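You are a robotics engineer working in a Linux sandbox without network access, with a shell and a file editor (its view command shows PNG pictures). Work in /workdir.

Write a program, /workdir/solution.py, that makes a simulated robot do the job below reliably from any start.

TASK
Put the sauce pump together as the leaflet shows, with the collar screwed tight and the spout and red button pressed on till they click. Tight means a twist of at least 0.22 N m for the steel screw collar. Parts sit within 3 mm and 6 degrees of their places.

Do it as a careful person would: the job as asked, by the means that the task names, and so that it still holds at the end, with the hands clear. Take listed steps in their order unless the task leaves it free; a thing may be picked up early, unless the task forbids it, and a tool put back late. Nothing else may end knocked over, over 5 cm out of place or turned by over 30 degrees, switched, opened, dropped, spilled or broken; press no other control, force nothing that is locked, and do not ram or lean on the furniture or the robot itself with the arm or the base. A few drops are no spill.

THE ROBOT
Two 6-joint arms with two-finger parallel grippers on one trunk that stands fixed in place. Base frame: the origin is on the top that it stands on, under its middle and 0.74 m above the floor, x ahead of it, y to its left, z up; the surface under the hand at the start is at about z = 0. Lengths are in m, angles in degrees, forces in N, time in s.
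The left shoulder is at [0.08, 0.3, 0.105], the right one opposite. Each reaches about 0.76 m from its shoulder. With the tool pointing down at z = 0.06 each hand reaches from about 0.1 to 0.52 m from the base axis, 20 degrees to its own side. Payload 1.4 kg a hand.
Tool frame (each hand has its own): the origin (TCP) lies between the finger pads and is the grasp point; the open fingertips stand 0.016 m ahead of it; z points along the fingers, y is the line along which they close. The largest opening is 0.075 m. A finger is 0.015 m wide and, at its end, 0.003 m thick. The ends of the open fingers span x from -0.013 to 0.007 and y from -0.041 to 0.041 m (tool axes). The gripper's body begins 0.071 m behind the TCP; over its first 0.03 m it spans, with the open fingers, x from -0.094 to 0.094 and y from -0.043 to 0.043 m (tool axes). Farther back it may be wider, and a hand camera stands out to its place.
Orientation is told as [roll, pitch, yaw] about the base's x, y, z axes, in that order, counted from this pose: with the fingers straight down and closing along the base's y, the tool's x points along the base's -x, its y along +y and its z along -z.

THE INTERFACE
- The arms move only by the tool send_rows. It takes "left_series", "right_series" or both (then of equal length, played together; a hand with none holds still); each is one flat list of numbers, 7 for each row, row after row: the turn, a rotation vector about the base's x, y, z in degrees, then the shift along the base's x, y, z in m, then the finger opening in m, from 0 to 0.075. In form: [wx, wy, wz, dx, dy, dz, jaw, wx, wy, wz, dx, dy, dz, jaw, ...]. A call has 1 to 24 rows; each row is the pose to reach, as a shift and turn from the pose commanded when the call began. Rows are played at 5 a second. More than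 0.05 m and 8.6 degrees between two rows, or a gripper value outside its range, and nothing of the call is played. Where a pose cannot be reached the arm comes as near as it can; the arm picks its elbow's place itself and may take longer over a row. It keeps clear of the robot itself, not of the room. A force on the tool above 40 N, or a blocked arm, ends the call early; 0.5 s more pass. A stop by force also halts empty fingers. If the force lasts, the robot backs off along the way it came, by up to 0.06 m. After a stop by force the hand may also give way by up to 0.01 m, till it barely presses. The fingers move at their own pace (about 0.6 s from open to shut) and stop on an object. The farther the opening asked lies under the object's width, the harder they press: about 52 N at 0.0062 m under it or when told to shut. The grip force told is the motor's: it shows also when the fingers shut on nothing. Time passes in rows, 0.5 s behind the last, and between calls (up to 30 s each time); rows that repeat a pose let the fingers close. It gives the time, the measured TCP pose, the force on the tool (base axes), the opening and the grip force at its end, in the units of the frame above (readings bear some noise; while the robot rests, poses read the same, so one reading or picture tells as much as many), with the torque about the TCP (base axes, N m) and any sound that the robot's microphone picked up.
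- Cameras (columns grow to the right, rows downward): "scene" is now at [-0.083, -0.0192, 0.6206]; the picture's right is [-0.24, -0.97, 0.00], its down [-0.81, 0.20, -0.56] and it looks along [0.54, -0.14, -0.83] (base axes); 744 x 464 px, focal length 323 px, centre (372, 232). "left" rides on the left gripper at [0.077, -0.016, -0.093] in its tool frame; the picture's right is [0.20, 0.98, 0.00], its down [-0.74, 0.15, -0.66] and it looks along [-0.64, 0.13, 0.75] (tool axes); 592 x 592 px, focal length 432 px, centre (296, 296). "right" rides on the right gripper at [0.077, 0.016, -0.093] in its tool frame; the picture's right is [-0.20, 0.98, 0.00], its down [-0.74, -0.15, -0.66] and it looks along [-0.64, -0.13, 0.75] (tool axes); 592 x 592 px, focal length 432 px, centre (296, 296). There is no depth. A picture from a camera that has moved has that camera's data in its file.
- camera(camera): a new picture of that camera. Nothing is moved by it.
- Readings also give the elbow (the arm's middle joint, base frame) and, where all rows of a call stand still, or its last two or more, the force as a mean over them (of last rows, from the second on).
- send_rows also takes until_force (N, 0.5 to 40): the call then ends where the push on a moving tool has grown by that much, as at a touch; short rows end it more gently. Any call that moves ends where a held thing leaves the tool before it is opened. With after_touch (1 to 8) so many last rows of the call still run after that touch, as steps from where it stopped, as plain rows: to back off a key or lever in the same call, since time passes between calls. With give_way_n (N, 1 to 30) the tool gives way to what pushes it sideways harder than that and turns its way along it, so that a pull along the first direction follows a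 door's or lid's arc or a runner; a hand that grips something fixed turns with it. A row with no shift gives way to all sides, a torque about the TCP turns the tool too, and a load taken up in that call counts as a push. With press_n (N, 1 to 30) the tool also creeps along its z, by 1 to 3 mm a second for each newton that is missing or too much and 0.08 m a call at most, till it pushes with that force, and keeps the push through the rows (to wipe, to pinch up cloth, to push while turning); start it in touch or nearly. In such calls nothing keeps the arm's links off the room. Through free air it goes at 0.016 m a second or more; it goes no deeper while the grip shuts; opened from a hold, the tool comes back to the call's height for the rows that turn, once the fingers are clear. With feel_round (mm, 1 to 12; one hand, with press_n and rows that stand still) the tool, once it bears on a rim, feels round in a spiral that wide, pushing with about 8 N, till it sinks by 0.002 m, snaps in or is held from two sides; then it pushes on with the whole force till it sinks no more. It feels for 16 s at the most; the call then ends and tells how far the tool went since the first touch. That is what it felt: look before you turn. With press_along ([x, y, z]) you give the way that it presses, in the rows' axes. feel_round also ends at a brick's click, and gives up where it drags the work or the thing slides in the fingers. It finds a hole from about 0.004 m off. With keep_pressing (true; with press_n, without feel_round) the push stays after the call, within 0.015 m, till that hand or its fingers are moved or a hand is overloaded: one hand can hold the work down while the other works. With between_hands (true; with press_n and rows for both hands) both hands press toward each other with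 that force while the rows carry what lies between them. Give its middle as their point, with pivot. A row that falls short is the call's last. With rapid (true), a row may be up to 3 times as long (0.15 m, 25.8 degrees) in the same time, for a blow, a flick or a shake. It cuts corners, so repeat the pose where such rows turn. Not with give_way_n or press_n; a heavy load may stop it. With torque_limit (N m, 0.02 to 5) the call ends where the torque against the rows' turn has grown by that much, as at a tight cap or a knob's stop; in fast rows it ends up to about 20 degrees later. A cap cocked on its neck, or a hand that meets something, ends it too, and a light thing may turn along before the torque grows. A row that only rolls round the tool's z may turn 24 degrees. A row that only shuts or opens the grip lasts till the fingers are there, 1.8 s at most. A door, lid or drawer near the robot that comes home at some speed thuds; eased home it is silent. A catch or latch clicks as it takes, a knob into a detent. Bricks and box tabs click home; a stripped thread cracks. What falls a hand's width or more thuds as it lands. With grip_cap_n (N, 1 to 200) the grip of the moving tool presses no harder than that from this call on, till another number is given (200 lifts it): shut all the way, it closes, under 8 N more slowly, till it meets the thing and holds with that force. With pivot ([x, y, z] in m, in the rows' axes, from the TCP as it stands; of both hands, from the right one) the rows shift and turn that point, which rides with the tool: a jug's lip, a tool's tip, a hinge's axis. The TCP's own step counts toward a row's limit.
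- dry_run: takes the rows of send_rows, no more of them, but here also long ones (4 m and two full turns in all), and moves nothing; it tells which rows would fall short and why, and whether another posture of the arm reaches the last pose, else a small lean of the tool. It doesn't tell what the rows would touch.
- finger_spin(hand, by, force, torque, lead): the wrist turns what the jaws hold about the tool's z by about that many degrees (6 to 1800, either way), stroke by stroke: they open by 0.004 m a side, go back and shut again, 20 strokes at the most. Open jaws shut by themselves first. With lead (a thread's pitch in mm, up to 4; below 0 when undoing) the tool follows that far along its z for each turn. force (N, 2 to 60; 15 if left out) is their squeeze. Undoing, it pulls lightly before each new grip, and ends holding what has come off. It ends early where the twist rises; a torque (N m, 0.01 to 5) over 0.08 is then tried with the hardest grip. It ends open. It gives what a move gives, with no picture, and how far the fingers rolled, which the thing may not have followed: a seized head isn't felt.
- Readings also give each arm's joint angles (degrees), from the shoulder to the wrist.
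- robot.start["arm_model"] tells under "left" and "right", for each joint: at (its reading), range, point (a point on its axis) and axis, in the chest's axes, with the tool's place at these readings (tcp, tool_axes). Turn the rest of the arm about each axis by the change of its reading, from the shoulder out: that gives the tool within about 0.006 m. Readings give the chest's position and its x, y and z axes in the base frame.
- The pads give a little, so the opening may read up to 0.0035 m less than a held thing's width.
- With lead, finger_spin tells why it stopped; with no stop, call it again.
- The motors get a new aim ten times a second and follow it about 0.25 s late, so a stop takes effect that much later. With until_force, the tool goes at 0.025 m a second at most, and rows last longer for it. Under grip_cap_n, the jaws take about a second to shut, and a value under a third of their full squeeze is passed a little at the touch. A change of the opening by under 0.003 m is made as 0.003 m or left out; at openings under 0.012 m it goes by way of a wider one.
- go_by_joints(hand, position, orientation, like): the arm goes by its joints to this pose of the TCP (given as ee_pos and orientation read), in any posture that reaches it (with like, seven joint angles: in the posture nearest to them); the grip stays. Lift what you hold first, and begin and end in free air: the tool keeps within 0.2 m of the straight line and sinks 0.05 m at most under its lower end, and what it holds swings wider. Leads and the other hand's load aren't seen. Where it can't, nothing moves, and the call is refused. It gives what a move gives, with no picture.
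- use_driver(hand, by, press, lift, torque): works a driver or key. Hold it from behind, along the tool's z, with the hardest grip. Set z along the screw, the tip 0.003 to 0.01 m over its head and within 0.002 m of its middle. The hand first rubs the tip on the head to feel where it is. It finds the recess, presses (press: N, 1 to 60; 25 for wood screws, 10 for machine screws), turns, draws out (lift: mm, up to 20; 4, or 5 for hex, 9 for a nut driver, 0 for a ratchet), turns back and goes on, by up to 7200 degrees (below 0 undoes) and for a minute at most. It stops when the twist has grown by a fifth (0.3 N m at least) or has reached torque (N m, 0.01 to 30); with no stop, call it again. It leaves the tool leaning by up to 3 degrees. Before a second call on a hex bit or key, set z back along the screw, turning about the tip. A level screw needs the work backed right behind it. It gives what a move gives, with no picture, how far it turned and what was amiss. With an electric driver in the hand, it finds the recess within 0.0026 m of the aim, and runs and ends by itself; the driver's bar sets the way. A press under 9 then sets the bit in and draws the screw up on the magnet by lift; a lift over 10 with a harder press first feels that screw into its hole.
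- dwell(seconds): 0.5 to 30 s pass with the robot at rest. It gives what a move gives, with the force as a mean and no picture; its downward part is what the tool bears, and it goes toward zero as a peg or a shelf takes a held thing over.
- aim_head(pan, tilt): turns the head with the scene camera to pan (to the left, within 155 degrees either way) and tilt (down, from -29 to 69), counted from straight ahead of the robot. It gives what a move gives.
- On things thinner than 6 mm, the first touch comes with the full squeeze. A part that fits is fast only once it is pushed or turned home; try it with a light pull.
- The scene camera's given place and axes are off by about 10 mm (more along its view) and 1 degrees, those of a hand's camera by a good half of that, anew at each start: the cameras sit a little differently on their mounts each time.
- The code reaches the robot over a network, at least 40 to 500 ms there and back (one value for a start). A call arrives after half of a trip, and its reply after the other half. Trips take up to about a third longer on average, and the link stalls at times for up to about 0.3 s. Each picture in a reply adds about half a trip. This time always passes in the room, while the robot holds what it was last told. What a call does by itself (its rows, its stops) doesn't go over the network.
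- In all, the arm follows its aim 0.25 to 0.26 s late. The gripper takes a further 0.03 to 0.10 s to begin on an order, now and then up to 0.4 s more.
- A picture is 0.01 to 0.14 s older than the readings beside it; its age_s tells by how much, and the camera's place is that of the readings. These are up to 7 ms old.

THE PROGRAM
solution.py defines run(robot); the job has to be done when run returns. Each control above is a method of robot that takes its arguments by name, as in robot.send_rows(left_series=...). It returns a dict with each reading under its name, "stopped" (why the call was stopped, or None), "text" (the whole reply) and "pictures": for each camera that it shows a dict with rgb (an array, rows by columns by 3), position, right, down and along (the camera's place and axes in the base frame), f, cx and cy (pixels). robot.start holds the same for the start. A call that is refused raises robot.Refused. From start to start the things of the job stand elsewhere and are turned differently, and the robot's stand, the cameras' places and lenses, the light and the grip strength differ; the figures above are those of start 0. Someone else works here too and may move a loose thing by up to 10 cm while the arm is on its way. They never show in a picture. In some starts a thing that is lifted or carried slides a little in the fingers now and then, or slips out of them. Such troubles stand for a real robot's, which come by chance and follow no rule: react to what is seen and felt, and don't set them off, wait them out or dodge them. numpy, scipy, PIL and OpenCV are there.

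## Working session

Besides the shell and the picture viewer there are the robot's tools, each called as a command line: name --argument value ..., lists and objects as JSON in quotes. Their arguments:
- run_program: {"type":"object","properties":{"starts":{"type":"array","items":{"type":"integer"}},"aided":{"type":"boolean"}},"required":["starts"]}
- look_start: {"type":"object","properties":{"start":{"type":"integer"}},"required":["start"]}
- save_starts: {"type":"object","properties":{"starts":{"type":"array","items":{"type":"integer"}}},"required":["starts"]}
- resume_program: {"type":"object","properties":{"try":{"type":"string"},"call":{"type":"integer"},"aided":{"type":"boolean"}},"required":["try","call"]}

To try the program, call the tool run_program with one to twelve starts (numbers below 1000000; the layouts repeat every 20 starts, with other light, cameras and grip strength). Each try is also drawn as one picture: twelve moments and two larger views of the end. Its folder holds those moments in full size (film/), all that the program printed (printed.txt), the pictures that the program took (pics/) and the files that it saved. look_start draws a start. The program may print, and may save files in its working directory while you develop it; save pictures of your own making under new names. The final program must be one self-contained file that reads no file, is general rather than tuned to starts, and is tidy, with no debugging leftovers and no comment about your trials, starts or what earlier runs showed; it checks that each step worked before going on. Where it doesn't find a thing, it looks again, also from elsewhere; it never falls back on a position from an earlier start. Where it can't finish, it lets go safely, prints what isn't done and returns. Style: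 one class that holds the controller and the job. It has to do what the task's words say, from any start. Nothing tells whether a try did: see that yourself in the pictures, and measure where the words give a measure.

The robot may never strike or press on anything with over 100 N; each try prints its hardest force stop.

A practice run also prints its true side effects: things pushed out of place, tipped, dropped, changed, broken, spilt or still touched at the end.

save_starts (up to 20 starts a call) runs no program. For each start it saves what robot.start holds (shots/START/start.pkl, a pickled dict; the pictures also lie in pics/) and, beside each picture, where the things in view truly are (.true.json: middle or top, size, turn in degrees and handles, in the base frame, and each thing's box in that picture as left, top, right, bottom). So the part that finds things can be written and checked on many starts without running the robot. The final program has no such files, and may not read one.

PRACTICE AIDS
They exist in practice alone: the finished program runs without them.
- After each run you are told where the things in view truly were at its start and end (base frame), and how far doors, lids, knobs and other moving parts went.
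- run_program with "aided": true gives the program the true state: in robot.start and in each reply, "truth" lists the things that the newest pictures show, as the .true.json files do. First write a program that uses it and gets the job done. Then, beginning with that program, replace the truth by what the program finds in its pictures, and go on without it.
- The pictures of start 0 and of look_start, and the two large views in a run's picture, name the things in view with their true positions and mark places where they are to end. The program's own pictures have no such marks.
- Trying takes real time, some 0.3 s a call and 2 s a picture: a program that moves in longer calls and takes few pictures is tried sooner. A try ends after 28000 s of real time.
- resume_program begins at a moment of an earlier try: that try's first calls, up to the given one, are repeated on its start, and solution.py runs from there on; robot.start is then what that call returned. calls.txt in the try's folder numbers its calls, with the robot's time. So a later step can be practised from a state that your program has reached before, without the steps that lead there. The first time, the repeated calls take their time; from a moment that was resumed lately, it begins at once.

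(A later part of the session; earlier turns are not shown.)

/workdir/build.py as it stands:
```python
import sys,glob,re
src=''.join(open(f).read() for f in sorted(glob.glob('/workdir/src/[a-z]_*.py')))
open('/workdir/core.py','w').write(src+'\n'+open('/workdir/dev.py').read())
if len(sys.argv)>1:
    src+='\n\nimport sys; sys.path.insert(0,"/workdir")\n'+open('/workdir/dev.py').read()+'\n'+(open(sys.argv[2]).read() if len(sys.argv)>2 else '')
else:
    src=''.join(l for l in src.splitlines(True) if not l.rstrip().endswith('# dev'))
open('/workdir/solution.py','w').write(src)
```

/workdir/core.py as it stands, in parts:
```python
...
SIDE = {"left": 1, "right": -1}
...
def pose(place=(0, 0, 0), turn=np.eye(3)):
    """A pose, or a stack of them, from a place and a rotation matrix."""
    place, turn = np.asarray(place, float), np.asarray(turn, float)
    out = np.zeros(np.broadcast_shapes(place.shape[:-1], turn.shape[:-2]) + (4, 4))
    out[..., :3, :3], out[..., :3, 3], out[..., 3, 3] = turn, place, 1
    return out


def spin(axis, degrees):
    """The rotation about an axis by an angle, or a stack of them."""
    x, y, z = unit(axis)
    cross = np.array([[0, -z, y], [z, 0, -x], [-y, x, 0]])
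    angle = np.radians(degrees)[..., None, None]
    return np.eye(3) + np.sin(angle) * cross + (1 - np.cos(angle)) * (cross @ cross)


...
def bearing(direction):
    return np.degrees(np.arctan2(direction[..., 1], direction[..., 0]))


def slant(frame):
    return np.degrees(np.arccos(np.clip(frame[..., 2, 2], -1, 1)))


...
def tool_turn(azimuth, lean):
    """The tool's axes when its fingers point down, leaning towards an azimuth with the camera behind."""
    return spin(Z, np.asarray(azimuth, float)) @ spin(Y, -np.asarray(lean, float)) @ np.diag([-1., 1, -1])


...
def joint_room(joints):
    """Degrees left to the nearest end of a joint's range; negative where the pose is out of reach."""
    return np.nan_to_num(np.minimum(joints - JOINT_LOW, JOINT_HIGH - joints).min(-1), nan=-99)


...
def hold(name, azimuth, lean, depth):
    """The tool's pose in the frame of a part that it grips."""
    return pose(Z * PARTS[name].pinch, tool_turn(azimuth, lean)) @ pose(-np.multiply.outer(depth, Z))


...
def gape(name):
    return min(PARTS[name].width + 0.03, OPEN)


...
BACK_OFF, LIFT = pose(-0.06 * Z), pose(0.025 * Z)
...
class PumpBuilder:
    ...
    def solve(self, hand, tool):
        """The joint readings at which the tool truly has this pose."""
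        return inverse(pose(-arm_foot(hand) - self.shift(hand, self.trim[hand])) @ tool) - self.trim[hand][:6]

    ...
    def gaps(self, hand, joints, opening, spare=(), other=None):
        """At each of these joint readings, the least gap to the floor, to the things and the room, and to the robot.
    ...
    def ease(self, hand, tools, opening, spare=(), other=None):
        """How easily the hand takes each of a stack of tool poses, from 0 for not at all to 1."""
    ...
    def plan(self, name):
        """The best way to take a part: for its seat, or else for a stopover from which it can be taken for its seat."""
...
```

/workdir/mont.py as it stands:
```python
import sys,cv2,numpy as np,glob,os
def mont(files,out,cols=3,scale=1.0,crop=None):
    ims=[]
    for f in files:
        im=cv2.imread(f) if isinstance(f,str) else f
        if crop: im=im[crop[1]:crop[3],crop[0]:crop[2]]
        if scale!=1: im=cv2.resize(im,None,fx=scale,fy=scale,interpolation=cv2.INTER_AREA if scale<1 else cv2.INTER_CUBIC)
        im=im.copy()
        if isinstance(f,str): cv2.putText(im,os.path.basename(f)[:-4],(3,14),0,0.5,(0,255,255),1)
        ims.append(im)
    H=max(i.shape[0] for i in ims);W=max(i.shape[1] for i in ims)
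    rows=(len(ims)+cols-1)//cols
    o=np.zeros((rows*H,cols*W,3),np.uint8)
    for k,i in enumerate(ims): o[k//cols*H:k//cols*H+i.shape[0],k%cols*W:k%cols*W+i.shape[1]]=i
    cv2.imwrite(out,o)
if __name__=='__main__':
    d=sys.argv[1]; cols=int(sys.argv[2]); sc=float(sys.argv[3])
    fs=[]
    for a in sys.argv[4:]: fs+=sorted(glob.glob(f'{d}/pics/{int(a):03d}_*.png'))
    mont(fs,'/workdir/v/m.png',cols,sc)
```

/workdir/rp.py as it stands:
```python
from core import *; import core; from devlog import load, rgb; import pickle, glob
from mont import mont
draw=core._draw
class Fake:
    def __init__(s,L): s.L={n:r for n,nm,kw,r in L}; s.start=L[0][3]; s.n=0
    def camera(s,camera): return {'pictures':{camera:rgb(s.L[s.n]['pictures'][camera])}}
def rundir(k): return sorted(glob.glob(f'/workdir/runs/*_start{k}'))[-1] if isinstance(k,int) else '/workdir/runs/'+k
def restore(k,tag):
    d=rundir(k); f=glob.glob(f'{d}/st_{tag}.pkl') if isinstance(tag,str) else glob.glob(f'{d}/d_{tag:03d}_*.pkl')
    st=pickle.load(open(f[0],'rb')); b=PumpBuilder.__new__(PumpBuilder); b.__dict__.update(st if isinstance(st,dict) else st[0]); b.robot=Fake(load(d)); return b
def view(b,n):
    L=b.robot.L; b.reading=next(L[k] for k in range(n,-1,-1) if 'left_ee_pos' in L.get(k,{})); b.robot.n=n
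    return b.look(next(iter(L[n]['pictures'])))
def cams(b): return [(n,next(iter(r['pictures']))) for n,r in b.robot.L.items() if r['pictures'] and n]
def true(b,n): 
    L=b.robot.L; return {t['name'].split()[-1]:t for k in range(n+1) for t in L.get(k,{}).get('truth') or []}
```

View /workdir/v/m.png

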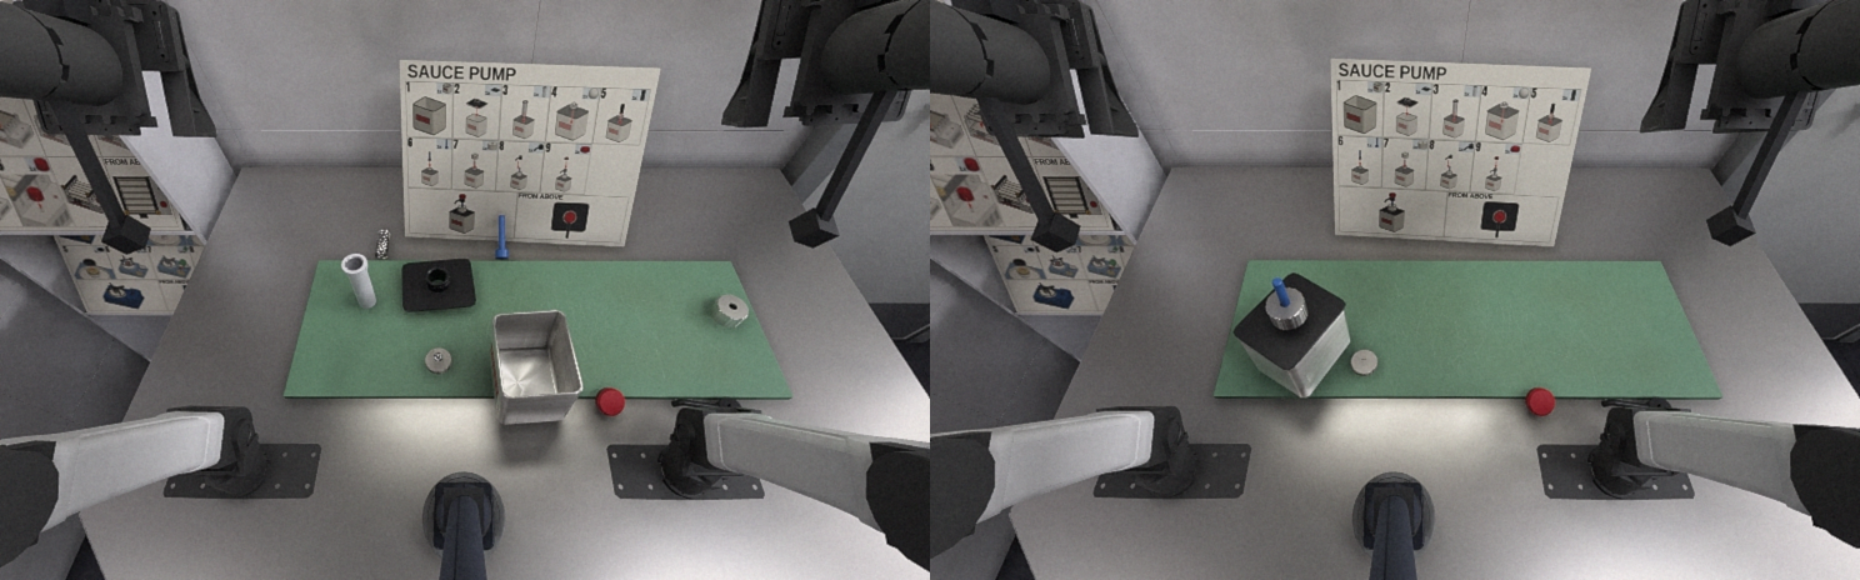

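```bash
cd /workdir && export OMP_NUM_THREADS=1 OPENBLAS_NUM_THREADS=1 && python3 build.py && cat > t_s7.py <<'E'
from rp import *
b=restore('034_start7','collar'); b.reading=b.robot.L[464] if 'left_ee_pos' in b.robot.L[464] else b.robot.L[463]
f=b.things['spout']; print(f[:3,3],bearing(f[:3,0]),slant(f))
for hand in SIDE:
  for kind in ('body','nozzle'):
    az,le,de,ti=np.array(list(product(np.arange(0,360,10) if kind=='body' else (90,270),np.arange(-60,91,5),(0.007,0.011),(-25,-12,0,12,25)))).T
    for off in ((0,) if kind=='body' else (0.03,0.04,0.05,0.06)):
        H=pose((0,-off,0.0145+0.0055*(off>0)),spin(Z,az)@spin(X,ti)@tool_turn(0*az,le))@pose(-de[:,None]*Z)
        T=f@H; J=b.solve(hand,T); jr=joint_room(J); ok=jr>1
        if not ok.any(): print(hand,kind,off,'no IK'); continue
        G=np.full((3,len(J)),-1.); G[:,ok]=b.gaps(hand,J[ok],0.05,('spout',))
        m=np.minimum(G[1],G[2]); m[G[0]<0]=-1
        print(hand,kind,off,ok.sum())
        for i in np.argsort(-m)[:4]: print('   az',az[i],'lean',le[i],'tilt',ti[i],de[i],'room %.0f'%jr[i],G[:,i]*1000,J[i])
E
python3 t_s7.py
```

```text
[0.5 0.  0. ] 78.44624952185796 0.0
left body 0 2998
   az 270.0 lean 30.0 tilt 12.0 0.011 room 38 [  1.3   0.6 164.2] [-38.1  47.8 -27.5  47.6  21.  -19.8]
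   az 310.0 lean 40.0 tilt -12.0 0.011 room 50 [  1.    0.6 164.7] [-38.7  38.6  -8.4  33.4  30.5 -64.6]
   az 130.0 lean -40.0 tilt 0.0 0.007 room 8 [  4.4   0.6 141.4] [-47.6  49.9 -16.6  46.9  36.9 106.6]
   az 170.0 lean 15.0 tilt 12.0 0.011 room 27 [  2.3   0.4 177. ] [-32.5  48.6 -31.3  59.  -14.2  77.8]
left nozzle 0.03 140
   az 270.0 lean 35.0 tilt 12.0 0.011 room 36 [  6.6   0.2 166.1] [-37.2  49.8 -30.4  43.1  22.2 -16.8]
   az 270.0 lean 45.0 tilt 12.0 0.011 room 55 [  6.3   0.2 164.6] [-38.4  41.1 -10.3  21.3  25.3 -13.3]
   az 270.0 lean 45.0 tilt -12.0 0.011 room 68 [  6.3   0.  180.1] [-31.1  34.5   2.3   8.3   4.3 -23.2]
   az 270.0 lean 50.0 tilt -25.0 0.011 room 69 [  0.8  -0.2 185.8] [-28.   31.7  14.1  -9.   -3.8 -30.5]
left nozzle 0.04 138
   az 270.0 lean 50.0 tilt -12.0 0.011 room 72 [  2.    0.2 179.4] [-31.5  34.5   5.7   0.4   6.4 -22.8]
   az 270.0 lean 45.0 tilt 12.0 0.007 room 52 [  3.6   0.  165.7] [-37.7  43.9 -14.3  22.3  24.9 -12.6]
   az 270.0 lean 45.0 tilt 0.0 0.011 room 59 [ 10.8  -0.4 173.2] [-34.4  39.2  -7.1  16.5  14.5 -17.6]
   az 270.0 lean 45.0 tilt 0.0 0.007 room 58 [  8.   -0.4 173.4] [-34.3  40.   -7.7  16.3  14.4 -17.5]
left nozzle 0.05 132
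   az 270.0 lean 45.0 tilt 12.0 0.011 room 49 [  6.3   0.  166.1] [-37.4  45.3 -17.4  23.9  24.7 -12.4]
   az 270.0 lean 45.0 tilt 12.0 0.007 room 48 [  3.6  -0.3 166.5] [-37.2  46.  -18.   23.7  24.5 -12.2]
   az 270.0 lean 45.0 tilt 0.0 0.011 room 55 [ 10.8  -0.5 174. ] [-33.9  41.3 -10.6  17.8  14.2 -17.3]
   az 270.0 lean 50.0 tilt -12.0 0.011 room 69 [  2.   -0.5 180.1] [-31.1  36.3   2.6   1.6   6.1 -22.6]
left nozzle 0.06 130
   az 270.0 lean 45.0 tilt 12.0 0.011 room 45 [  6.3  -4.2 167. ] [-36.9  47.5 -21.4  25.4  24.3 -11.9]
   az 270.0 lean 50.0 tilt -12.0 0.011 room 65 [  2.   -7.8 180.8] [-30.7  38.2  -0.6   2.9   5.8 -22.3]
   az 270.0 lean 45.0 tilt 12.0 0.007 room 44 [  3.6  -8.1 167.4] [-36.7  48.2 -22.   25.3  24.2 -11.8]
   az 270.0 lean 45.0 tilt 25.0 0.011 room 36 [  0.9  -8.8 158.9] [-40.2  53.2 -29.7  31.3  35.5  -6.7]
right body 0 2651
   az 350.0 lean 45.0 tilt -12.0 0.011 room 60 [  0.8   0.7 179.3] [ 30.7  35.5   2.2  13.4  20.  -32.4]
   az 270.0 lean 30.0 tilt 12.0 0.011 room 45 [  1.3   0.6 169.4] [ 35.2  44.6 -20.2  40.9 -12.4  49.4]
   az 310.0 lean 40.0 tilt -12.0 0.011 room 58 [  1.    0.6 162.3] [ 39.1  40.1  -8.1  23.7 -14.4   3.6]
   az 80.0 lean -25.0 tilt 0.0 0.011 room 3 [  8.2   0.3 145.3] [  45.1   53.5  -31.3   61.8  -21.2 -112.4]
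right nozzle 0.03 124
   az 270.0 lean 35.0 tilt 12.0 0.011 room 43 [  6.6   0.2 171.9] [ 34.1  46.5 -22.9  37.9 -15.3  47.4]
   az 270.0 lean 45.0 tilt 12.0 0.011 room 56 [  6.3   0.2 166.6] [ 36.8  41.6 -10.   23.  -23.9  46.9]
   az 270.0 lean 45.0 tilt -12.0 0.011 room 17 [  6.3   0.  153.3] [ 41.4  61.3 -48.6  57.8 -39.2  42. ]
   az 270.0 lean 50.0 tilt 12.0 0.011 room 52 [  2.   -0.2 164.2] [ 38.1  40.1  -4.7  15.6 -28.3  46.1]
right nozzle 0.04 122
   az 270.0 lean 50.0 tilt 12.0 0.011 room 52 [  2.    0.5 165.7] [ 37.2  41.4  -6.9  16.1 -27.7  45.4]
   az 270.0 lean 45.0 tilt 12.0 0.007 room 53 [  3.6   0.  168.5] [ 35.7  43.8 -13.1  23.5 -23.2  46. ]
   az 270.0 lean 45.0 tilt 0.0 0.011 room 37 [ 10.8  -0.4 161.9] [ 38.3  50.9 -28.6  39.5 -31.2  43.1]
   az 270.0 lean 45.0 tilt 0.0 0.007 room 37 [  8.   -0.4 162.5] [ 38.1  51.5 -29.   39.2 -31.   42.8]
right nozzle 0.05 120
   az 270.0 lean 45.0 tilt 12.0 0.011 room 51 [  6.3   0.  169.9] [ 35.   44.6 -15.1  24.5 -22.8  45.5]
   az 270.0 lean 50.0 tilt 25.0 0.011 room 61 [  0.8  -0.3 173.3] [ 33.7  38.3   3.    1.7 -19.2  50. ]
   az 270.0 lean 45.0 tilt 12.0 0.007 room 50 [  3.6  -0.3 170.2] [ 34.8  45.3 -15.8  24.3 -22.7  45.3]
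   az 270.0 lean 45.0 tilt 0.0 0.011 room 34 [ 10.8  -0.5 163.9] [ 37.5  52.7 -31.8  40.5 -30.7  42.2]
right nozzle 0.06 115
   az 270.0 lean 50.0 tilt 12.0 0.007 room 53 [  3.8   0.5 169.4] [ 35.2  45.1 -12.5  17.3 -26.3  43.8]
   az 270.0 lean 50.0 tilt 12.0 0.011 room 54 [  2.    0.4 169. ] [ 35.4  44.3 -11.8  17.4 -26.5  44. ]
   az 270.0 lean 50.0 tilt 25.0 0.011 room 62 [  0.8  -0.3 174.9] [ 32.8  39.7   0.7   2.5 -18.5  49.4]
   az 270.0 lean 45.0 tilt 12.0 0.011 room 48 [  6.3  -4.2 171.6] [ 34.2  46.2 -18.   25.4 -22.3  44.8]
```

```bash
cd /workdir && export OMP_NUM_THREADS=1 OPENBLAS_NUM_THREADS=1 && sed -i "s/^f=b.things\['spout'\];/f=b.things['spout']=pose((0.140,-0.381,0),spin(Z,172));/" t_s7.py && python3 t_s7.py; python3 - <<'E'
from rp import *
b=restore('034_start7','survey')
print({k:(v[:3,3]*1000).round() for k,v in b.things.items()})
print([t for t in b.robot.L[0]['truth'] if 'spout' in t['name']])
print(cams(b)[:20])
E
```

```text
[ 0.1 -0.4  0. ] 171.99999999997618 0.0
left body 0 806
   az 0.0 lean -60.0 tilt -25.0 0.007 room -99 [-1000. -1000. -1000.] [-96.7   nan   nan   nan  58.5  90.7]
   az 0.0 lean -60.0 tilt -12.0 0.007 room -99 [-1000. -1000. -1000.] [-96.7   nan   nan   nan  58.3  90.9]
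   az 0.0 lean -60.0 tilt 0.0 0.007 room -99 [-1000. -1000. -1000.] [-96.7   nan   nan   nan  58.1  90.9]
   az 0.0 lean -60.0 tilt 12.0 0.007 room -99 [-1000. -1000. -1000.] [-96.6   nan   nan   nan  58.   90.9]
left nozzle 0.03 96
   az 90.0 lean 45.0 tilt 0.0 0.011 room 8 [  0.   -0.7 -39.9] [-78.8  66.9 -58.   38.7 -14.9  12.8]
   az 90.0 lean 45.0 tilt 12.0 0.007 room 20 [  2.7  -5.3 -57. ] [-82.   61.9 -46.3  29.3  -4.5  18.7]
   az 90.0 lean 45.0 tilt 12.0 0.011 room 22 [  5.4  -2.6 -57.2] [-81.9  60.7 -44.5  28.7  -4.5  18.7]
   az 90.0 lean 50.0 tilt 12.0 0.007 room 33 [  2.9 -16.9 -57.9] [-81.4  56.5 -33.1  16.7  -6.6  18.8]
left nozzle 0.04 102
   az 90.0 lean 45.0 tilt 0.0 0.011 room 18 [  0.   -0.9 -42.3] [-78.4  61.7 -47.9  33.9 -15.1  13.1]
   az 90.0 lean 40.0 tilt 12.0 0.007 room 9 [  2.6   5.9 -57.1] [-82.2  66.  -56.9  40.5  -2.7  18.7]
   az 90.0 lean 45.0 tilt 12.0 0.007 room 27 [  2.7  -5.6 -57.7] [-81.7  58.1 -39.   25.8  -4.7  18.9]
   az 90.0 lean 40.0 tilt 12.0 0.011 room 11 [  5.6   8.8 -58.1] [-82.2  64.5 -54.6  39.7  -2.7  18.7]
left nozzle 0.05 106
   az 90.0 lean 40.0 tilt 0.0 0.011 room 5 [  0.1  10.7 -42.4] [-78.6  67.3 -61.5  46.8 -13.8  14.1]
   az 90.0 lean 45.0 tilt 0.0 0.011 room 25 [  0.    0.4 -43.1] [-78.1  57.9 -40.5  30.4 -15.4  13.3]
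   az 90.0 lean 40.0 tilt 12.0 0.007 room 19 [  2.6   5.8 -58.5] [-81.9  60.9 -46.9  35.7  -2.9  18.9]
   az 90.0 lean 40.0 tilt 12.0 0.011 room 21 [  5.6   9.  -60.2] [-81.9  59.8 -45.4  35.3  -2.9  18.9]
left nozzle 0.06 110
   az 90.0 lean 45.0 tilt 0.0 0.011 room 32 [  0.    6.1 -41.3] [-77.7  54.6 -34.4  27.6 -15.6  13.6]
   az 90.0 lean 40.0 tilt 0.0 0.011 room 16 [  0.1  14.2 -42.6] [-78.2  61.5 -50.   41.3 -14.   14.3]
   az 90.0 lean 35.0 tilt 12.0 0.007 room 7 [  2.5  18.1 -58.9] [-82.2  66.  -59.   47.4  -1.   18.7]
   az 90.0 lean 35.0 tilt 12.0 0.011 room 9 [  5.7  21.8 -60.7] [-82.2  64.6 -57.   46.8  -1.   18.7]
right body 0 5754
   az 90.0 lean -45.0 tilt 12.0 0.011 room 13 [  1.4 173.4  23. ] [-76.9  23.2  38.9  73.4  25.   10.4]
   az 90.0 lean -35.0 tilt 12.0 0.011 room 18 [  1.4 167.9  22.3] [-76.4  12.1  44.2  68.4  23.5  14.9]
   az 80.0 lean -45.0 tilt 12.0 0.011 room 15 [  1.4 165.9  22.2] [-82.6  20.5  42.8  70.8  27.7  13.9]
   az 90.0 lean -40.0 tilt 12.0 0.011 room 15 [  1.4 170.7  22.1] [-76.7  17.8  41.6  70.9  24.3  12.6]
right nozzle 0.03 364
   az 90.0 lean -45.0 tilt 0.0 0.011 room 12 [  1.5 144.2   6.2] [-69.4  18.8  43.3  73.6  21.7  24.1]
   az 90.0 lean -40.0 tilt 0.0 0.011 room 14 [  1.5 141.8   5. ] [-68.3  13.4  45.2  71.9  20.4  26.6]
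   az 90.0 lean -45.0 tilt 12.0 0.011 room 15 [  6.9 143.6   4.7] [-74.   17.4  45.8  71.5  26.9  12.8]
   az 90.0 lean -45.0 tilt 12.0 0.007 room 16 [  4.1 140.2   3.8] [-73.5  17.5  46.5  70.4  27.2  13.2]
right nozzle 0.04 365
   az 90.0 lean -45.0 tilt 0.0 0.011 room 13 [  1.5 116.9   0.5] [-68.1  17.2  45.5  72.6  22.5  25.1]
   az 90.0 lean -40.0 tilt 0.0 0.011 room 15 [  1.5 115.4  -1.2] [-66.9  11.7  47.3  71.1  21.3  27.8]
   az 90.0 lean -45.0 tilt 12.0 0.011 room 16 [  6.9 116.4  -1.8] [-72.8  15.7  48.1  70.4  27.6  13.8]
   az 90.0 lean -45.0 tilt 12.0 0.007 room 17 [  4.1 113.2  -2.2] [-72.3  15.8  48.8  69.4  27.9  14.2]
right nozzle 0.05 362
   az 90.0 lean -45.0 tilt 0.0 0.011 room 14 [ 1.5 88.2 -4.7] [-66.7  15.6  47.7  71.6  23.4  26.2]
   az 90.0 lean -40.0 tilt 0.0 0.011 room 16 [ 1.5 88.2 -6.1] [-65.4  10.   49.4  70.3  22.1  29.1]
   az 90.0 lean -35.0 tilt 0.0 0.011 room 17 [ 1.5 88.2 -7.4] [-63.8   4.3  51.1  69.1  20.6  32.1]
   az 90.0 lean -45.0 tilt 12.0 0.011 room 17 [ 6.9 88.2 -8.2] [-71.6  14.   50.3  69.4  28.4  14.8]
right nozzle 0.06 365
   az 90.0 lean -45.0 tilt 0.0 0.011 room 15 [ 1.5 78.3 -8.4] [-65.2  14.   49.8  70.6  24.4  27.5]
   az 90.0 lean -40.0 tilt 0.0 0.011 room 17 [ 1.5 78.2 -9.9] [-63.8   8.2  51.4  69.5  23.   30.5]
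   az 90.0 lean -35.0 tilt 0.0 0.011 room 17 [  1.5  78.2 -13.8] [-62.1   2.4  53.   68.5  21.5  33.8]
   az 90.0 lean -45.0 tilt 12.0 0.011 room 18 [  6.9  78.2 -15.8] [-70.2  12.3  52.5  68.4  29.2  16. ]
{'board': array([ 290., -112.,    0.]), 'leaflet': array([470., -96.,   0.]), 'lid': array([359.,  44.,  12.]), 'jar': array([179., -94.,  12.]), 'button': array([ 154., -215.,    9.]), 'piston': array([426., -72.,  10.]), 'barrel': array([329., 165.,  12.]), 'collar': array([ 301., -441.,   12.]), 'rest': array([216.,  39.,  12.]), 'spring': array([432., 153.,  12.]), 'spout': array([497.,  13.,   0.]), 'ball': array([216.,  39.,  22.])}
[]
[(6, 'left'), (8, 'left'), (10, 'left'), (12, 'left'), (14, 'left'), (16, 'right'), (18, 'right'), (20, 'right'), (22, 'right'), (24, 'right'), (26, 'scene'), (28, 'scene'), (30, 'left'), (32, 'left'), (34, 'left'), (37, 'right'), (38, 'scene'), (50, 'scene'), (52, 'right'), (53, 'scene')]
```

```bash
cd /workdir && export OMP_NUM_THREADS=1 OPENBLAS_NUM_THREADS=1 && cat > t_s7b.py <<'E'
from rp import *
b=restore('034_start7','collar'); b.reading=b.robot.L[463]
f=b.things['spout']=pose((0.140,-0.381,0),spin(Z,172))
for name in ('spout','button'):
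  try:
    p=b.plan(name); print(name,p.merit,p.hand,180-slant(p.hold),p.stopover is not None and p.stopover[:3,3])
  except Exception as e: print(e)
hand='right'
az,le,de=np.array(list(product(np.arange(0,360,10),np.arange(-60,91,5),(0.007,0.011,0.015)))).T
H=hold('spout',az,le,de); T=f@H; J=b.solve(hand,T); jr=joint_room(J); ok=jr>1
G=np.full((3,len(J)),-1.); G[:,ok]=b.gaps(hand,J[ok],gape('spout'),('spout',))
m=np.minimum(G[1],G[2]); m[G[0]<0]=-1
for i in np.argsort(-m)[:14]: print('   az',az[i],'lean',le[i],de[i],'room %.0f'%jr[i],G[:,i]*1000,J[i], b.ease(hand,np.array([T[i],T[i]@BACK_OFF,LIFT@T[i]]),gape('spout'),('spout',))*100)
E
python3 t_s7b.py; python3 - <<'E'
import cv2,glob
from rp import *
b=restore('034_start7','survey')
ims=[draw(b,view(b,n),sc=1) for n in (16,18,20,22,24,34)]
mont(ims,'v/m.png',3,0.8)
E
```

```text
spout 0.2991037437624682 right 9.999999999989967 [ 0.3 -0.2  0. ]
button 0.6457854937543543 left 54.99999999994033 False
   az 100.0 lean -20.0 0.015 room 19 [  0.1 150.8  19.3] [-62.    0.4  45.   67.1  10.4  27.7] [97.5 22.8 73.8]
   az 110.0 lean -20.0 0.015 room 18 [  0.1 149.6  18.6] [-57.6   2.2  43.3  67.8   8.6  22.3] [97.9 19.4 70.3]
   az 190.0 lean -45.0 0.015 room 7 [  0.4 102.8  17.2] [-17.4  27.2  31.5  79.1 -11.7 -11. ] [38.7  0.   3.4]
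   az 100.0 lean -15.0 0.015 room 21 [  0.4 140.3  16.6] [-60.2  -5.   47.4  65.3   8.7  30. ] [97.4 33.4 85. ]
   az 200.0 lean -40.0 0.015 room 11 [ 0.  91.8 15.7] [-12.6  20.1  36.8  74.9 -13.6 -16.3] [65.8  0.  27.8]
   az 200.0 lean -35.0 0.015 room 13 [ 0.7 92.7 15.4] [-13.6  15.   39.1  72.7 -12.5 -18.4] [80.5  0.  41. ]
   az 170.0 lean -40.0 0.015 room 7 [  0.  117.   14.4] [-28.9  24.8  30.1  79.   -5.1  -5.4] [39.7  0.   3.8]
   az 200.0 lean -30.0 0.015 room 15 [ 1.4 93.7 14.4] [-14.8   9.7  41.5  70.5 -11.2 -20.6] [94.4  2.5 53.5]
   az 190.0 lean -40.0 0.015 room 9 [  2.1 103.   14.2] [-18.1  22.1  34.   76.6 -10.8 -12.6] [55.2  0.  18.1]
   az 90.0 lean -20.0 0.015 room 20 [  0.1 153.   13.8] [-66.3  -1.8  47.1  66.4  12.1  33.2] [95.8 26.5 75.9]
   az 180.0 lean -40.0 0.015 room 8 [  1.  110.4  13.7] [-23.5  23.7  31.8  78.   -8.   -9. ] [46.4  0.  10. ]
   az 200.0 lean -25.0 0.015 room 17 [ 2.1 94.9 12.3] [-16.2   4.4  43.9  68.5  -9.7 -22.9] [84.9 14.4 65.4]
   az 110.0 lean -15.0 0.015 room 20 [  0.4 139.5  12.1] [-56.3  -3.3  45.9  65.7   7.3  24.1] [83.7 31.6 83.1]
   az 190.0 lean -35.0 0.015 room 12 [  3.8 103.3  12.1] [-18.8  17.   36.6  74.1  -9.9 -14.3] [71.2  0.  32.6]
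```

View /workdir/v/m.png

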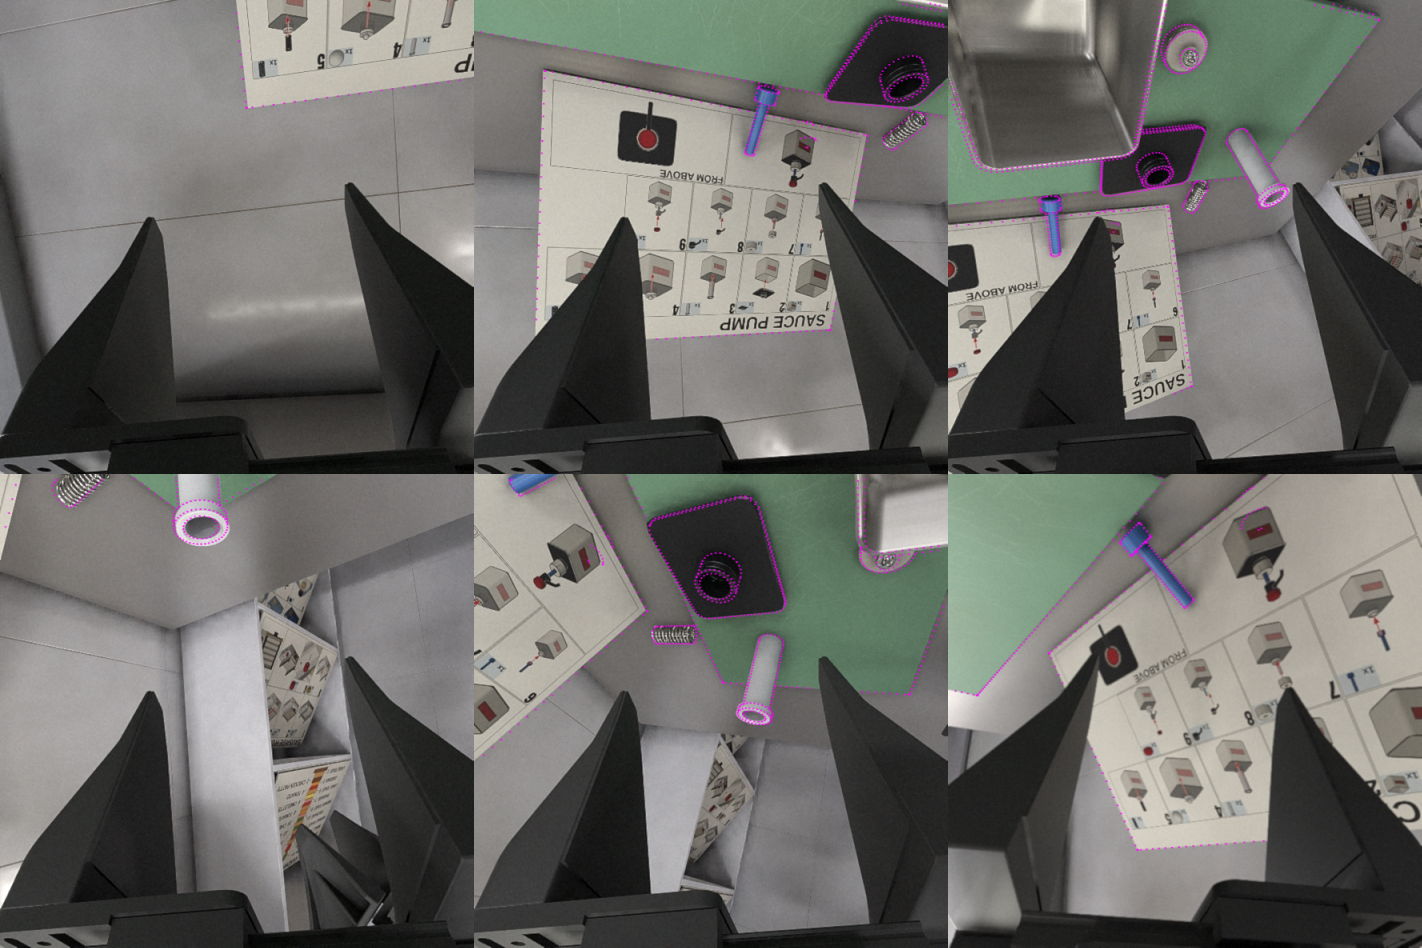

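```bash
cd /workdir && sed -n 14,44p runs/034_start16/dev.txt | cut -c1-220 | sed 's/  */ /g'; echo; sed -n '/take lid/,/MARK lid/p' runs/034_start6/dev.txt | cut -c1-220 | sed 's/  */ /g'; echo;  sed -n '/take lid/,/MARK lid/p' runs/034_start8/dev.txt | cut -c1-220 | sed 's/  */ /g'
```

```text
[26 43s] take lid left 0.93 lean 25 False
[29 67s] seen 0.8 [ 0.5 -0. 0. ] [ 0.2 -0.1 0. -0. 0.1 0. 1.2 3. 2.4]
[32 75s] shut tcp [397.5 89.8 43.7] F [ 0.7 -0.2 1.3] T [ 9. 17. 0.] w 37.8 g 60 | 
[34 81s] watch right 0.93 20.0 50.0 0.3 0.98
[38 87s] sight grip [ 1. -0.2 -1.8] [-0.4 0. -0.1] jar [1.8 1.5] tool [ 4. 0.6 -0.3] [61 27 66 74 66 74] at [ 3. 2.2 136.1]
[42 94s] sight grip [-0. -0. -0.1] [-0. -0. 0.] jar [0.8 0.2] tool [ 1. 0.3 -0.7] [61 32 58 68 58 68] at [ 3.2 -2.6 118.1]
[43 100s] lower [ 0.6 -1.5 107.3][-0.8 0.6] tcp [326.4 -78.6 149.7] F [-1.9 1.3 -2. ] T [-5. 2. -7.] w 37.8 g 60 | 
[46 102s] sight grip [0. 0. 0.1] [-0. 0.1 -0. ] jar [0.1 0.1] tool [ 1.1 0.3 -0.3] [63 31 54 67 54 67] at [ 0.8 0.8 120.4]
[50 108s] sight grip [ 0. -0. -0.] [ 0.1 -0. -0.1] jar [-0. 0.4] tool [-0.5 0.5 0.3] [59 40 49 68 49 68] at [ 2.5 1.9 119.4]
[51 114s] lower [ 1.6 0.9 111. ][-1.5 -0.3] tcp [328.3 -77.4 153.4] F [-1.9 1.5 -1.4] T [ 2. -5. -2.] w 37.8 g 60 | 
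[54 115s] sight grip [0. 0. 0.] [-0. 0. 0.] jar [0.2 0.2] tool [-0.5 -0.7 0.3] [65 30 58 67 58 67] at [ -1. -0.7 115. ]
[58 121s] sight grip [-0. 0. 0.] [-0. 0. -0.] jar [0.1 0.1] tool [-0.3 -0.2 0.1] [65 37 65 68 65 68] at [ -2. -2.6 118.7]
[59 127s] lower [ -0.3 -1.1 113.1][-0.8 0.6] tcp [326.3 -76.8 155.5] F [ 0.3 -1.6 5.1] T [39. 13. 7.] w 37.8 g 60 | 
[62 129s] sight grip [ 0. -0. -0.] [ 0.1 0.1 -0. ] jar [-0.2 -0.1] tool [ 0.8 0.7 -0.3] [64 29 53 68 53 68] at [ 1.6 0. 113. ]
[66 135s] sight grip [-0. 0. 0.] [-0.1 -0. -0. ] jar [-0.7 0.1] tool [-1. -0.1 -0.5] [65 33 50 68 50 68] at [ 1.9 -2.5 117.7]
[67 141s] lower [ 1. -1.6 107.5][-1. 0.9] tcp [326. -77.9 149.9] F [-1.5 2. -2. ] T [-6. 3. -4.] w 37.8 g 59 | 
[68 143s] TROUBLE lid the lid won't go into its place
[68 143s] MARK trouble_68 wall 331 cpu 33 mem 617
[73 159s] watch right 0.93 20.0 50.0 0.3 0.98
[77 164s] sight grip [ 0.1 -0. -0. ] [ 0.1 0. -0.1] jar [1.1 0.1] tool [ 5. 1.7 -0.3] [64 32 51 72 51 72] at [ -0.9 5.2 132.9]
[81 172s] sight grip [ 0. -0. -0.] [-0. 0. -0.] jar [-0.3 0.1] tool [ 0.3 0.3 -1.1] [63 34 60 67 60 67] at [ 3.1 -2.5 117.3]
[82 178s] lower [ 0.4 -1.8 111.5][-1.1 0.9] tcp [326.3 -77.5 153.9] F [-0.4 1.4 1.4] T [ 2. 20. -7.] w 37.8 g 60 | 
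[85 179s] sight grip [ 0. -0. -0.] [ 0. 0. -0.] jar [-0.1 0.2] tool [0.7 0.4 0.6] [65 26 50 68 50 68] at [ 0.5 1. 115.5]
[89 185s] sight grip [0. 0. 0.] [ 0. 0. -0.] jar [0.2 0.3] tool [-0.2 0.2 -0.1] [61 55 49 69 49 69] at [ 2.7 2.5 119.2]
[90 192s] lower [ 0.9 1. 107.3][-1.2 -0.1] tcp [328.5 -75.8 149.8] F [-0.3 0.2 -1.3] T [ 3. -3. 4.] w 37.8 g 60 | 
[93 193s] sight grip [-0. 0. -0.] [-0. 0. -0.] jar [-0. 0.2] tool [-0.6 -0.4 0.1] [64 26 51 71 51 71] at [ -0.5 -0.4 120.4]
[97 199s] sight grip [ 0. -0. -0.] [-0. 0. -0.] jar [0.1 0.1] tool [-0.2 -0.1 -0.2] [65 36 70 71 70 71] at [ -2.4 -2.5 119.7]
[98 205s] lower [ 0.9 -2.1 105.6][-0. 0.4] tcp [326.7 -77.8 148. ] F [ 0.6 -0.5 1.1] T [-1. -9. -6.] w 37.8 g 60 | 
[99 207s] lower [ 0.8 -2. 105.3][-0.2 0.4] tcp [326.7 -77.6 147.8] F [ 1.7 -1.2 0.7] T [ 2. -3. -1.] w 37.8 g 60 | 
[103 210s] inspect lid 0.69 668.0 [ 1.4 -0.6 104.2] 0.5 label 1.22
[103 210s] MARK lid wall 448 cpu 43 mem 617

[47 113s] take lid left 0.95 lean 25 False
[50 118s] find piston (0, 0.0)
[50 118s] seen 0.83 [ 0.1 -0.6 0. ] [ 0.4 -0.1 0. 0. -0.2 -0.3 0.8 1.8 -0.7]
[54 125s] shut tcp [333.8 155.5 42.9] F [-0.9 1. 0.3] T [ 6. 5. -1.] w 38.1 g 59 | 
[57 134s] watch right 0.96 40.0 40.0 0.3 0.63
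[61 138s] sight grip [ 0.4 -0. 0.5] [ 0. -0.1 -0.1] jar [-0. -0.1] tool [ 2.5 1.9 -0.4] [44 77 69 66 69 66] at [ -4.8 -2.3 131.7]
[67 145s] sight grip [ 0. -0. 0.] [-0.1 -0. -0. ] jar [ 0.6 -0.4] tool [-0.2 0.2 -0.3] [49 78 64 56 64 56] at [ -1.7 2.6 118.1]
[71 147s] sight grip [-0. 0. -0.] [-0. 0. -0.] jar [ 0.1 -0.1] tool [-0.7 -0.3 -0. ] [48 78 53 57 53 57] at [ -2.5 2.6 118.7]
[72 152s] lower [ -1.8 1.8 112. ][ 1. -1.3] tcp [282.3 11.4 155.5] F [-0.9 1.3 2.6] T [-1. 21. -2.] w 38.1 g 59 | 
[75 153s] sight grip [-0. -0. 0.] [-0. -0.1 -0. ] jar [-0.1 0.2] tool [ 1.4 -0. 0.7] [51 76 53 56 53 56] at [ -2.2 0.5 114.3]
[83 161s] sight grip [ 0. 0. -0.] [0. 0.1 0. ] jar [0.4 0.2] tool [-0.8 0.3 -0.4] [48 81 65 52 65 52] at [ -1.5 -1.7 119.1]
[86 163s] sight grip [ 0. 0. -0.] [-0. 0. -0.] jar [-0.2 -0.1] tool [-0.5 -0.2 -0.4] [51 81 56 56 56 56] at [ -2.4 -2.4 118.9]
[87 168s] lower [ -4. -1.1 110.1][ 1.6 -0.4] tcp [285. 12.8 153.7] F [-2.3 2.3 0.5] T [-12. -12. 4.] w 38.1 g 58 | 
[90 169s] sight grip [-0. -0. 0.] [-0. -0.1 -0. ] jar [-0.2 -0.1] tool [ 2. -1.2 -0.2] [55 77 52 60 52 60] at [ -0.5 -0.3 113.5]
[94 173s] sight grip [ 0. 0. -0.1] [0. 0. 0.] jar [0.4 0.4] tool [-0.4 0.4 -0.1] [49 71 55 66 55 66] at [ 3.4 -1.6 119.6]
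[97 174s] sight grip [-0. -0. 0.] [-0. -0. -0.] jar [0.2 0.3] tool [ 0.2 0.1 -0. ] [51 73 57 65 57 65] at [ 2.9 -1.7 119.6]
[100 176s] sight grip [ 0. 0. -0.] [ 0. 0. -0.] jar [0. 0.2] tool [-0.5 0. 0. ] [49 75 57 66 57 66] at [ 2.6 -1.8 119.4]
[101 181s] lower [ -1.4 -1.6 111.5][0.9 0.4] tcp [283.7 14.6 155.1] F [ 1.2 -0.3 5.3] T [37. 10. 4.] w 38.1 g 59 | 
[104 182s] sight grip [ 0.2 -0. -0.1] [0.2 0.3 0.2] jar [ 0.7 -0.9] tool [-0.4 1.1 -0.9] [61 60 87 62 87 62] at [ 1.8 -2.4 111.2]
[109 187s] sight grip [-0.1 -0. 0.1] [-0.1 0.1 -0.2] jar [-1. 0.6] tool [ 0.8 -0.1 1. ] [50 66 48 65 48 65] at [ 0.2 2.8 119.4]
[112 189s] sight grip [-0. -0. 0.] [ 0. -0. 0.] jar [-0.1 0.6] tool [-0.4 0. -0.2] [54 69 56 64 56 64] at [ 3. 2.7 119.2]
[113 193s] lower [ -0.6 2.5 110.9][ 0.4 -1.4] tcp [281.4 12.4 154.4] F [2.1 0. 3.2] T [-1. 25. 1.] w 38.1 g 59 | 
[114 195s] TROUBLE lid the lid won't go into its place
[114 195s] MARK trouble_114 wall 362 cpu 66 mem 708
[118 204s] find piston (0, 0.0)
[119 208s] watch right 0.96 40.0 40.0 0.3 0.64
[123 212s] sight grip [ 0. -0. -0.] [ 0. 0.1 -0. ] jar [-1.3 -0.6] tool [ 2.5 1. -0.9] [45 74 77 64 77 64] at [ -2.5 -2.6 133.3]
[127 217s] sight grip [ 0. 0. -0.] [ 0. 0. -0.] jar [0.1 0.5] tool [-0.3 0.6 -0.1] [49 78 58 63 58 63] at [ -1.4 2.7 119.4]
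[130 219s] sight grip [-0. -0. 0.] [-0. -0. -0.] jar [ 0.7 -0.4] tool [-0.4 -0.4 -0. ] [49 80 71 60 71 60] at [ -1.2 2.6 119.6]
[134 222s] sight grip [ 0. 0. -0.] [ 0. 0. -0.] jar [-0.3 0.3] tool [-0.5 0.1 -0.2] [48 80 67 63 67 63] at [ -3. 3. 117.8]
[135 226s] lower [ -0.3 1.4 104.5][ 0.4 -0.4] tcp [280.6 12.7 148.1] F [-0.6 0.8 -1.6] T [-3. -1. 0.] w 38.1 g 59 | 
[136 227s] lower [ -0.2 1.5 104.3][ 0.4 -0.4] tcp [280.5 12.7 147.9] F [-0.2 0. -1.1] T [-2. 5. -2.] w 38.1 g 59 | 
[140 230s] inspect lid 0.82 778.0 [ -1.1 0.2 104.7] 0.4 label 0.14
[140 230s] MARK lid wall 428 cpu 72 mem 708

[41 78s] take lid left 0.93 lean 35 False
[44 83s] seen 0.79 [0.2 0. 0. ] [ 0.4 0. 0.1 0.2 -0.2 -0.2 0.8 0.7 -0.3]
[48 89s] shut tcp [333.1 104.5 44. ] F [-0.6 0.6 0.3] T [ 6. -6. 4.] w 38.1 g 53 | 
[50 95s] watch right 0.98 30.0 50.0 0.3 0.98
[54 99s] sight grip [ 1.9 -0.1 1.3] [-2.4 -1. -4.6] jar [ 1.1 -0. ] tool [ 3.7 0.4 -3. ] [67 45 53 77 53 77] at [ -1.8 -0.5 125.4]
[59 105s] sight grip [-0.2 -0.1 0.2] [ 0. -0.2 -0. ] jar [ 0.3 -0. ] tool [-0.8 0.3 0.3] [66 47 67 72 67 72] at [ -0.9 2.6 120.3]
[64 108s] sight grip [-0.1 -0.1 0.2] [-0.1 -0.1 0. ] jar [-0.8 -0.4] tool [-2. -0.9 0. ] [67 47 54 70 54 70] at [ -1.7 3. 119.1]
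[71 114s] sight grip [-0. -0. 0.2] [-0.1 -0. 0. ] jar [0.3 0.2] tool [1.5 1. 0.2] [68 48 66 75 66 75] at [ -3.6 2.5 118.8]
[74 120s] lower [ -1.1 -0.8 106.7][ 0.8 -0.1] tcp [ 352.3 -108.3 153.2] F [-1.8 1.1 -1.5] T [5. 0. 2.] w 37.8 g 53 | 
[77 121s] sight grip [-0. -0. -0.] [ 0. -0. 0.] jar [-0.2 -0.1] tool [-0.8 -0.9 0.3] [69 49 61 71 61 71] at [ 0.8 1.1 121.7]
[86 131s] sight grip [-0.1 -0. 0.1] [-0.1 -0.1 -0. ] jar [0.3 0.1] tool [0.5 0.7 0. ] [65 59 66 69 66 69] at [ -2.4 -2.7 115.6]
[89 132s] sight grip [ 0.1 0. -0.2] [0.1 0.1 0. ] jar [0. 0.4] tool [-0.8 -1. -0.5] [63 53 66 69 66 69] at [ -1.8 -1.8 119.4]
[93 135s] sight grip [ 0. -0.1 -0.2] [0.2 0. 0.1] jar [0.1 0.2] tool [ 0.4 0.2 -0.9] [65 57 68 69 68 69] at [ -3.3 -2.8 118.2]
[101 146s] lower [ -2.7 0.7 109.4][ 1.5 -0.3] tcp [ 353.8 -109.2 155.7] F [-0.9 0.1 1.2] T [ 15. -14. 0.] w 37.8 g 53 | 
[104 148s] sight grip [ 0.9 0.7 -1. ] [-0.1 0.4 -0.7] jar [ 0.3 -0.4] tool [ 1.8 -0.8 0.7] [68 45 67 64 67 64] at [ -0.6 -3.1 113.1]
[109 153s] sight grip [-0.7 -0.2 1. ] [-0.3 -0.2 0.1] jar [ 0.1 -0.3] tool [-0. 0.8 0.1] [63 46 66 69 66 69] at [ 2.4 -2.4 118.8]
[110 158s] lower [ 1.4 1. 112. ][ 0.2 -1.1] tcp [ 350.5 -110.1 158.3] F [0.6 0.5 2.6] T [12. 18. 1.] w 37.8 g 53 | 
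[113 159s] sight grip [-0.2 -0.3 0.2] [ 0. -0.2 0.3] jar [-0.2 -0.1] tool [-0.1 0.6 0.3] [64 48 67 70 67 70] at [ -0.2 -2.3 114.1]
[120 166s] sight grip [-0.1 -0.2 0.1] [ 0. -0.1 0.1] jar [-0.5 -0.7] tool [-2.2 -0.8 0.3] [68 47 53 75 53 75] at [ 3.9 2.6 119.6]
[124 168s] sight grip [-0. -0. 0.1] [-0. -0. -0.] jar [-0.5 -0.3] tool [-0.6 -0.5 0. ] [68 45 50 76 50 76] at [ 2.2 2.6 118.7]
[125 173s] lower [ 1. 0. 104.9][-0.1 -0.4] tcp [ 350.3 -110.2 151.5] F [-0.2 -0.7 0.4] T [ 8. -2. 2.] w 37.8 g 53 | 
[126 174s] lower [ 1.1 0.5 104.9][-0.1 -0.4] tcp [ 350.2 -110.7 151.5] F [ 0.2 -0.1 -1.8] T [2. 3. 4.] w 37.8 g 53 | 
[130 177s] inspect lid 0.76 683.0 [ 0.1 0.8 104. ] 0.4 label 0.05
[130 177s] MARK lid wall 453 cpu 41 mem 659
```

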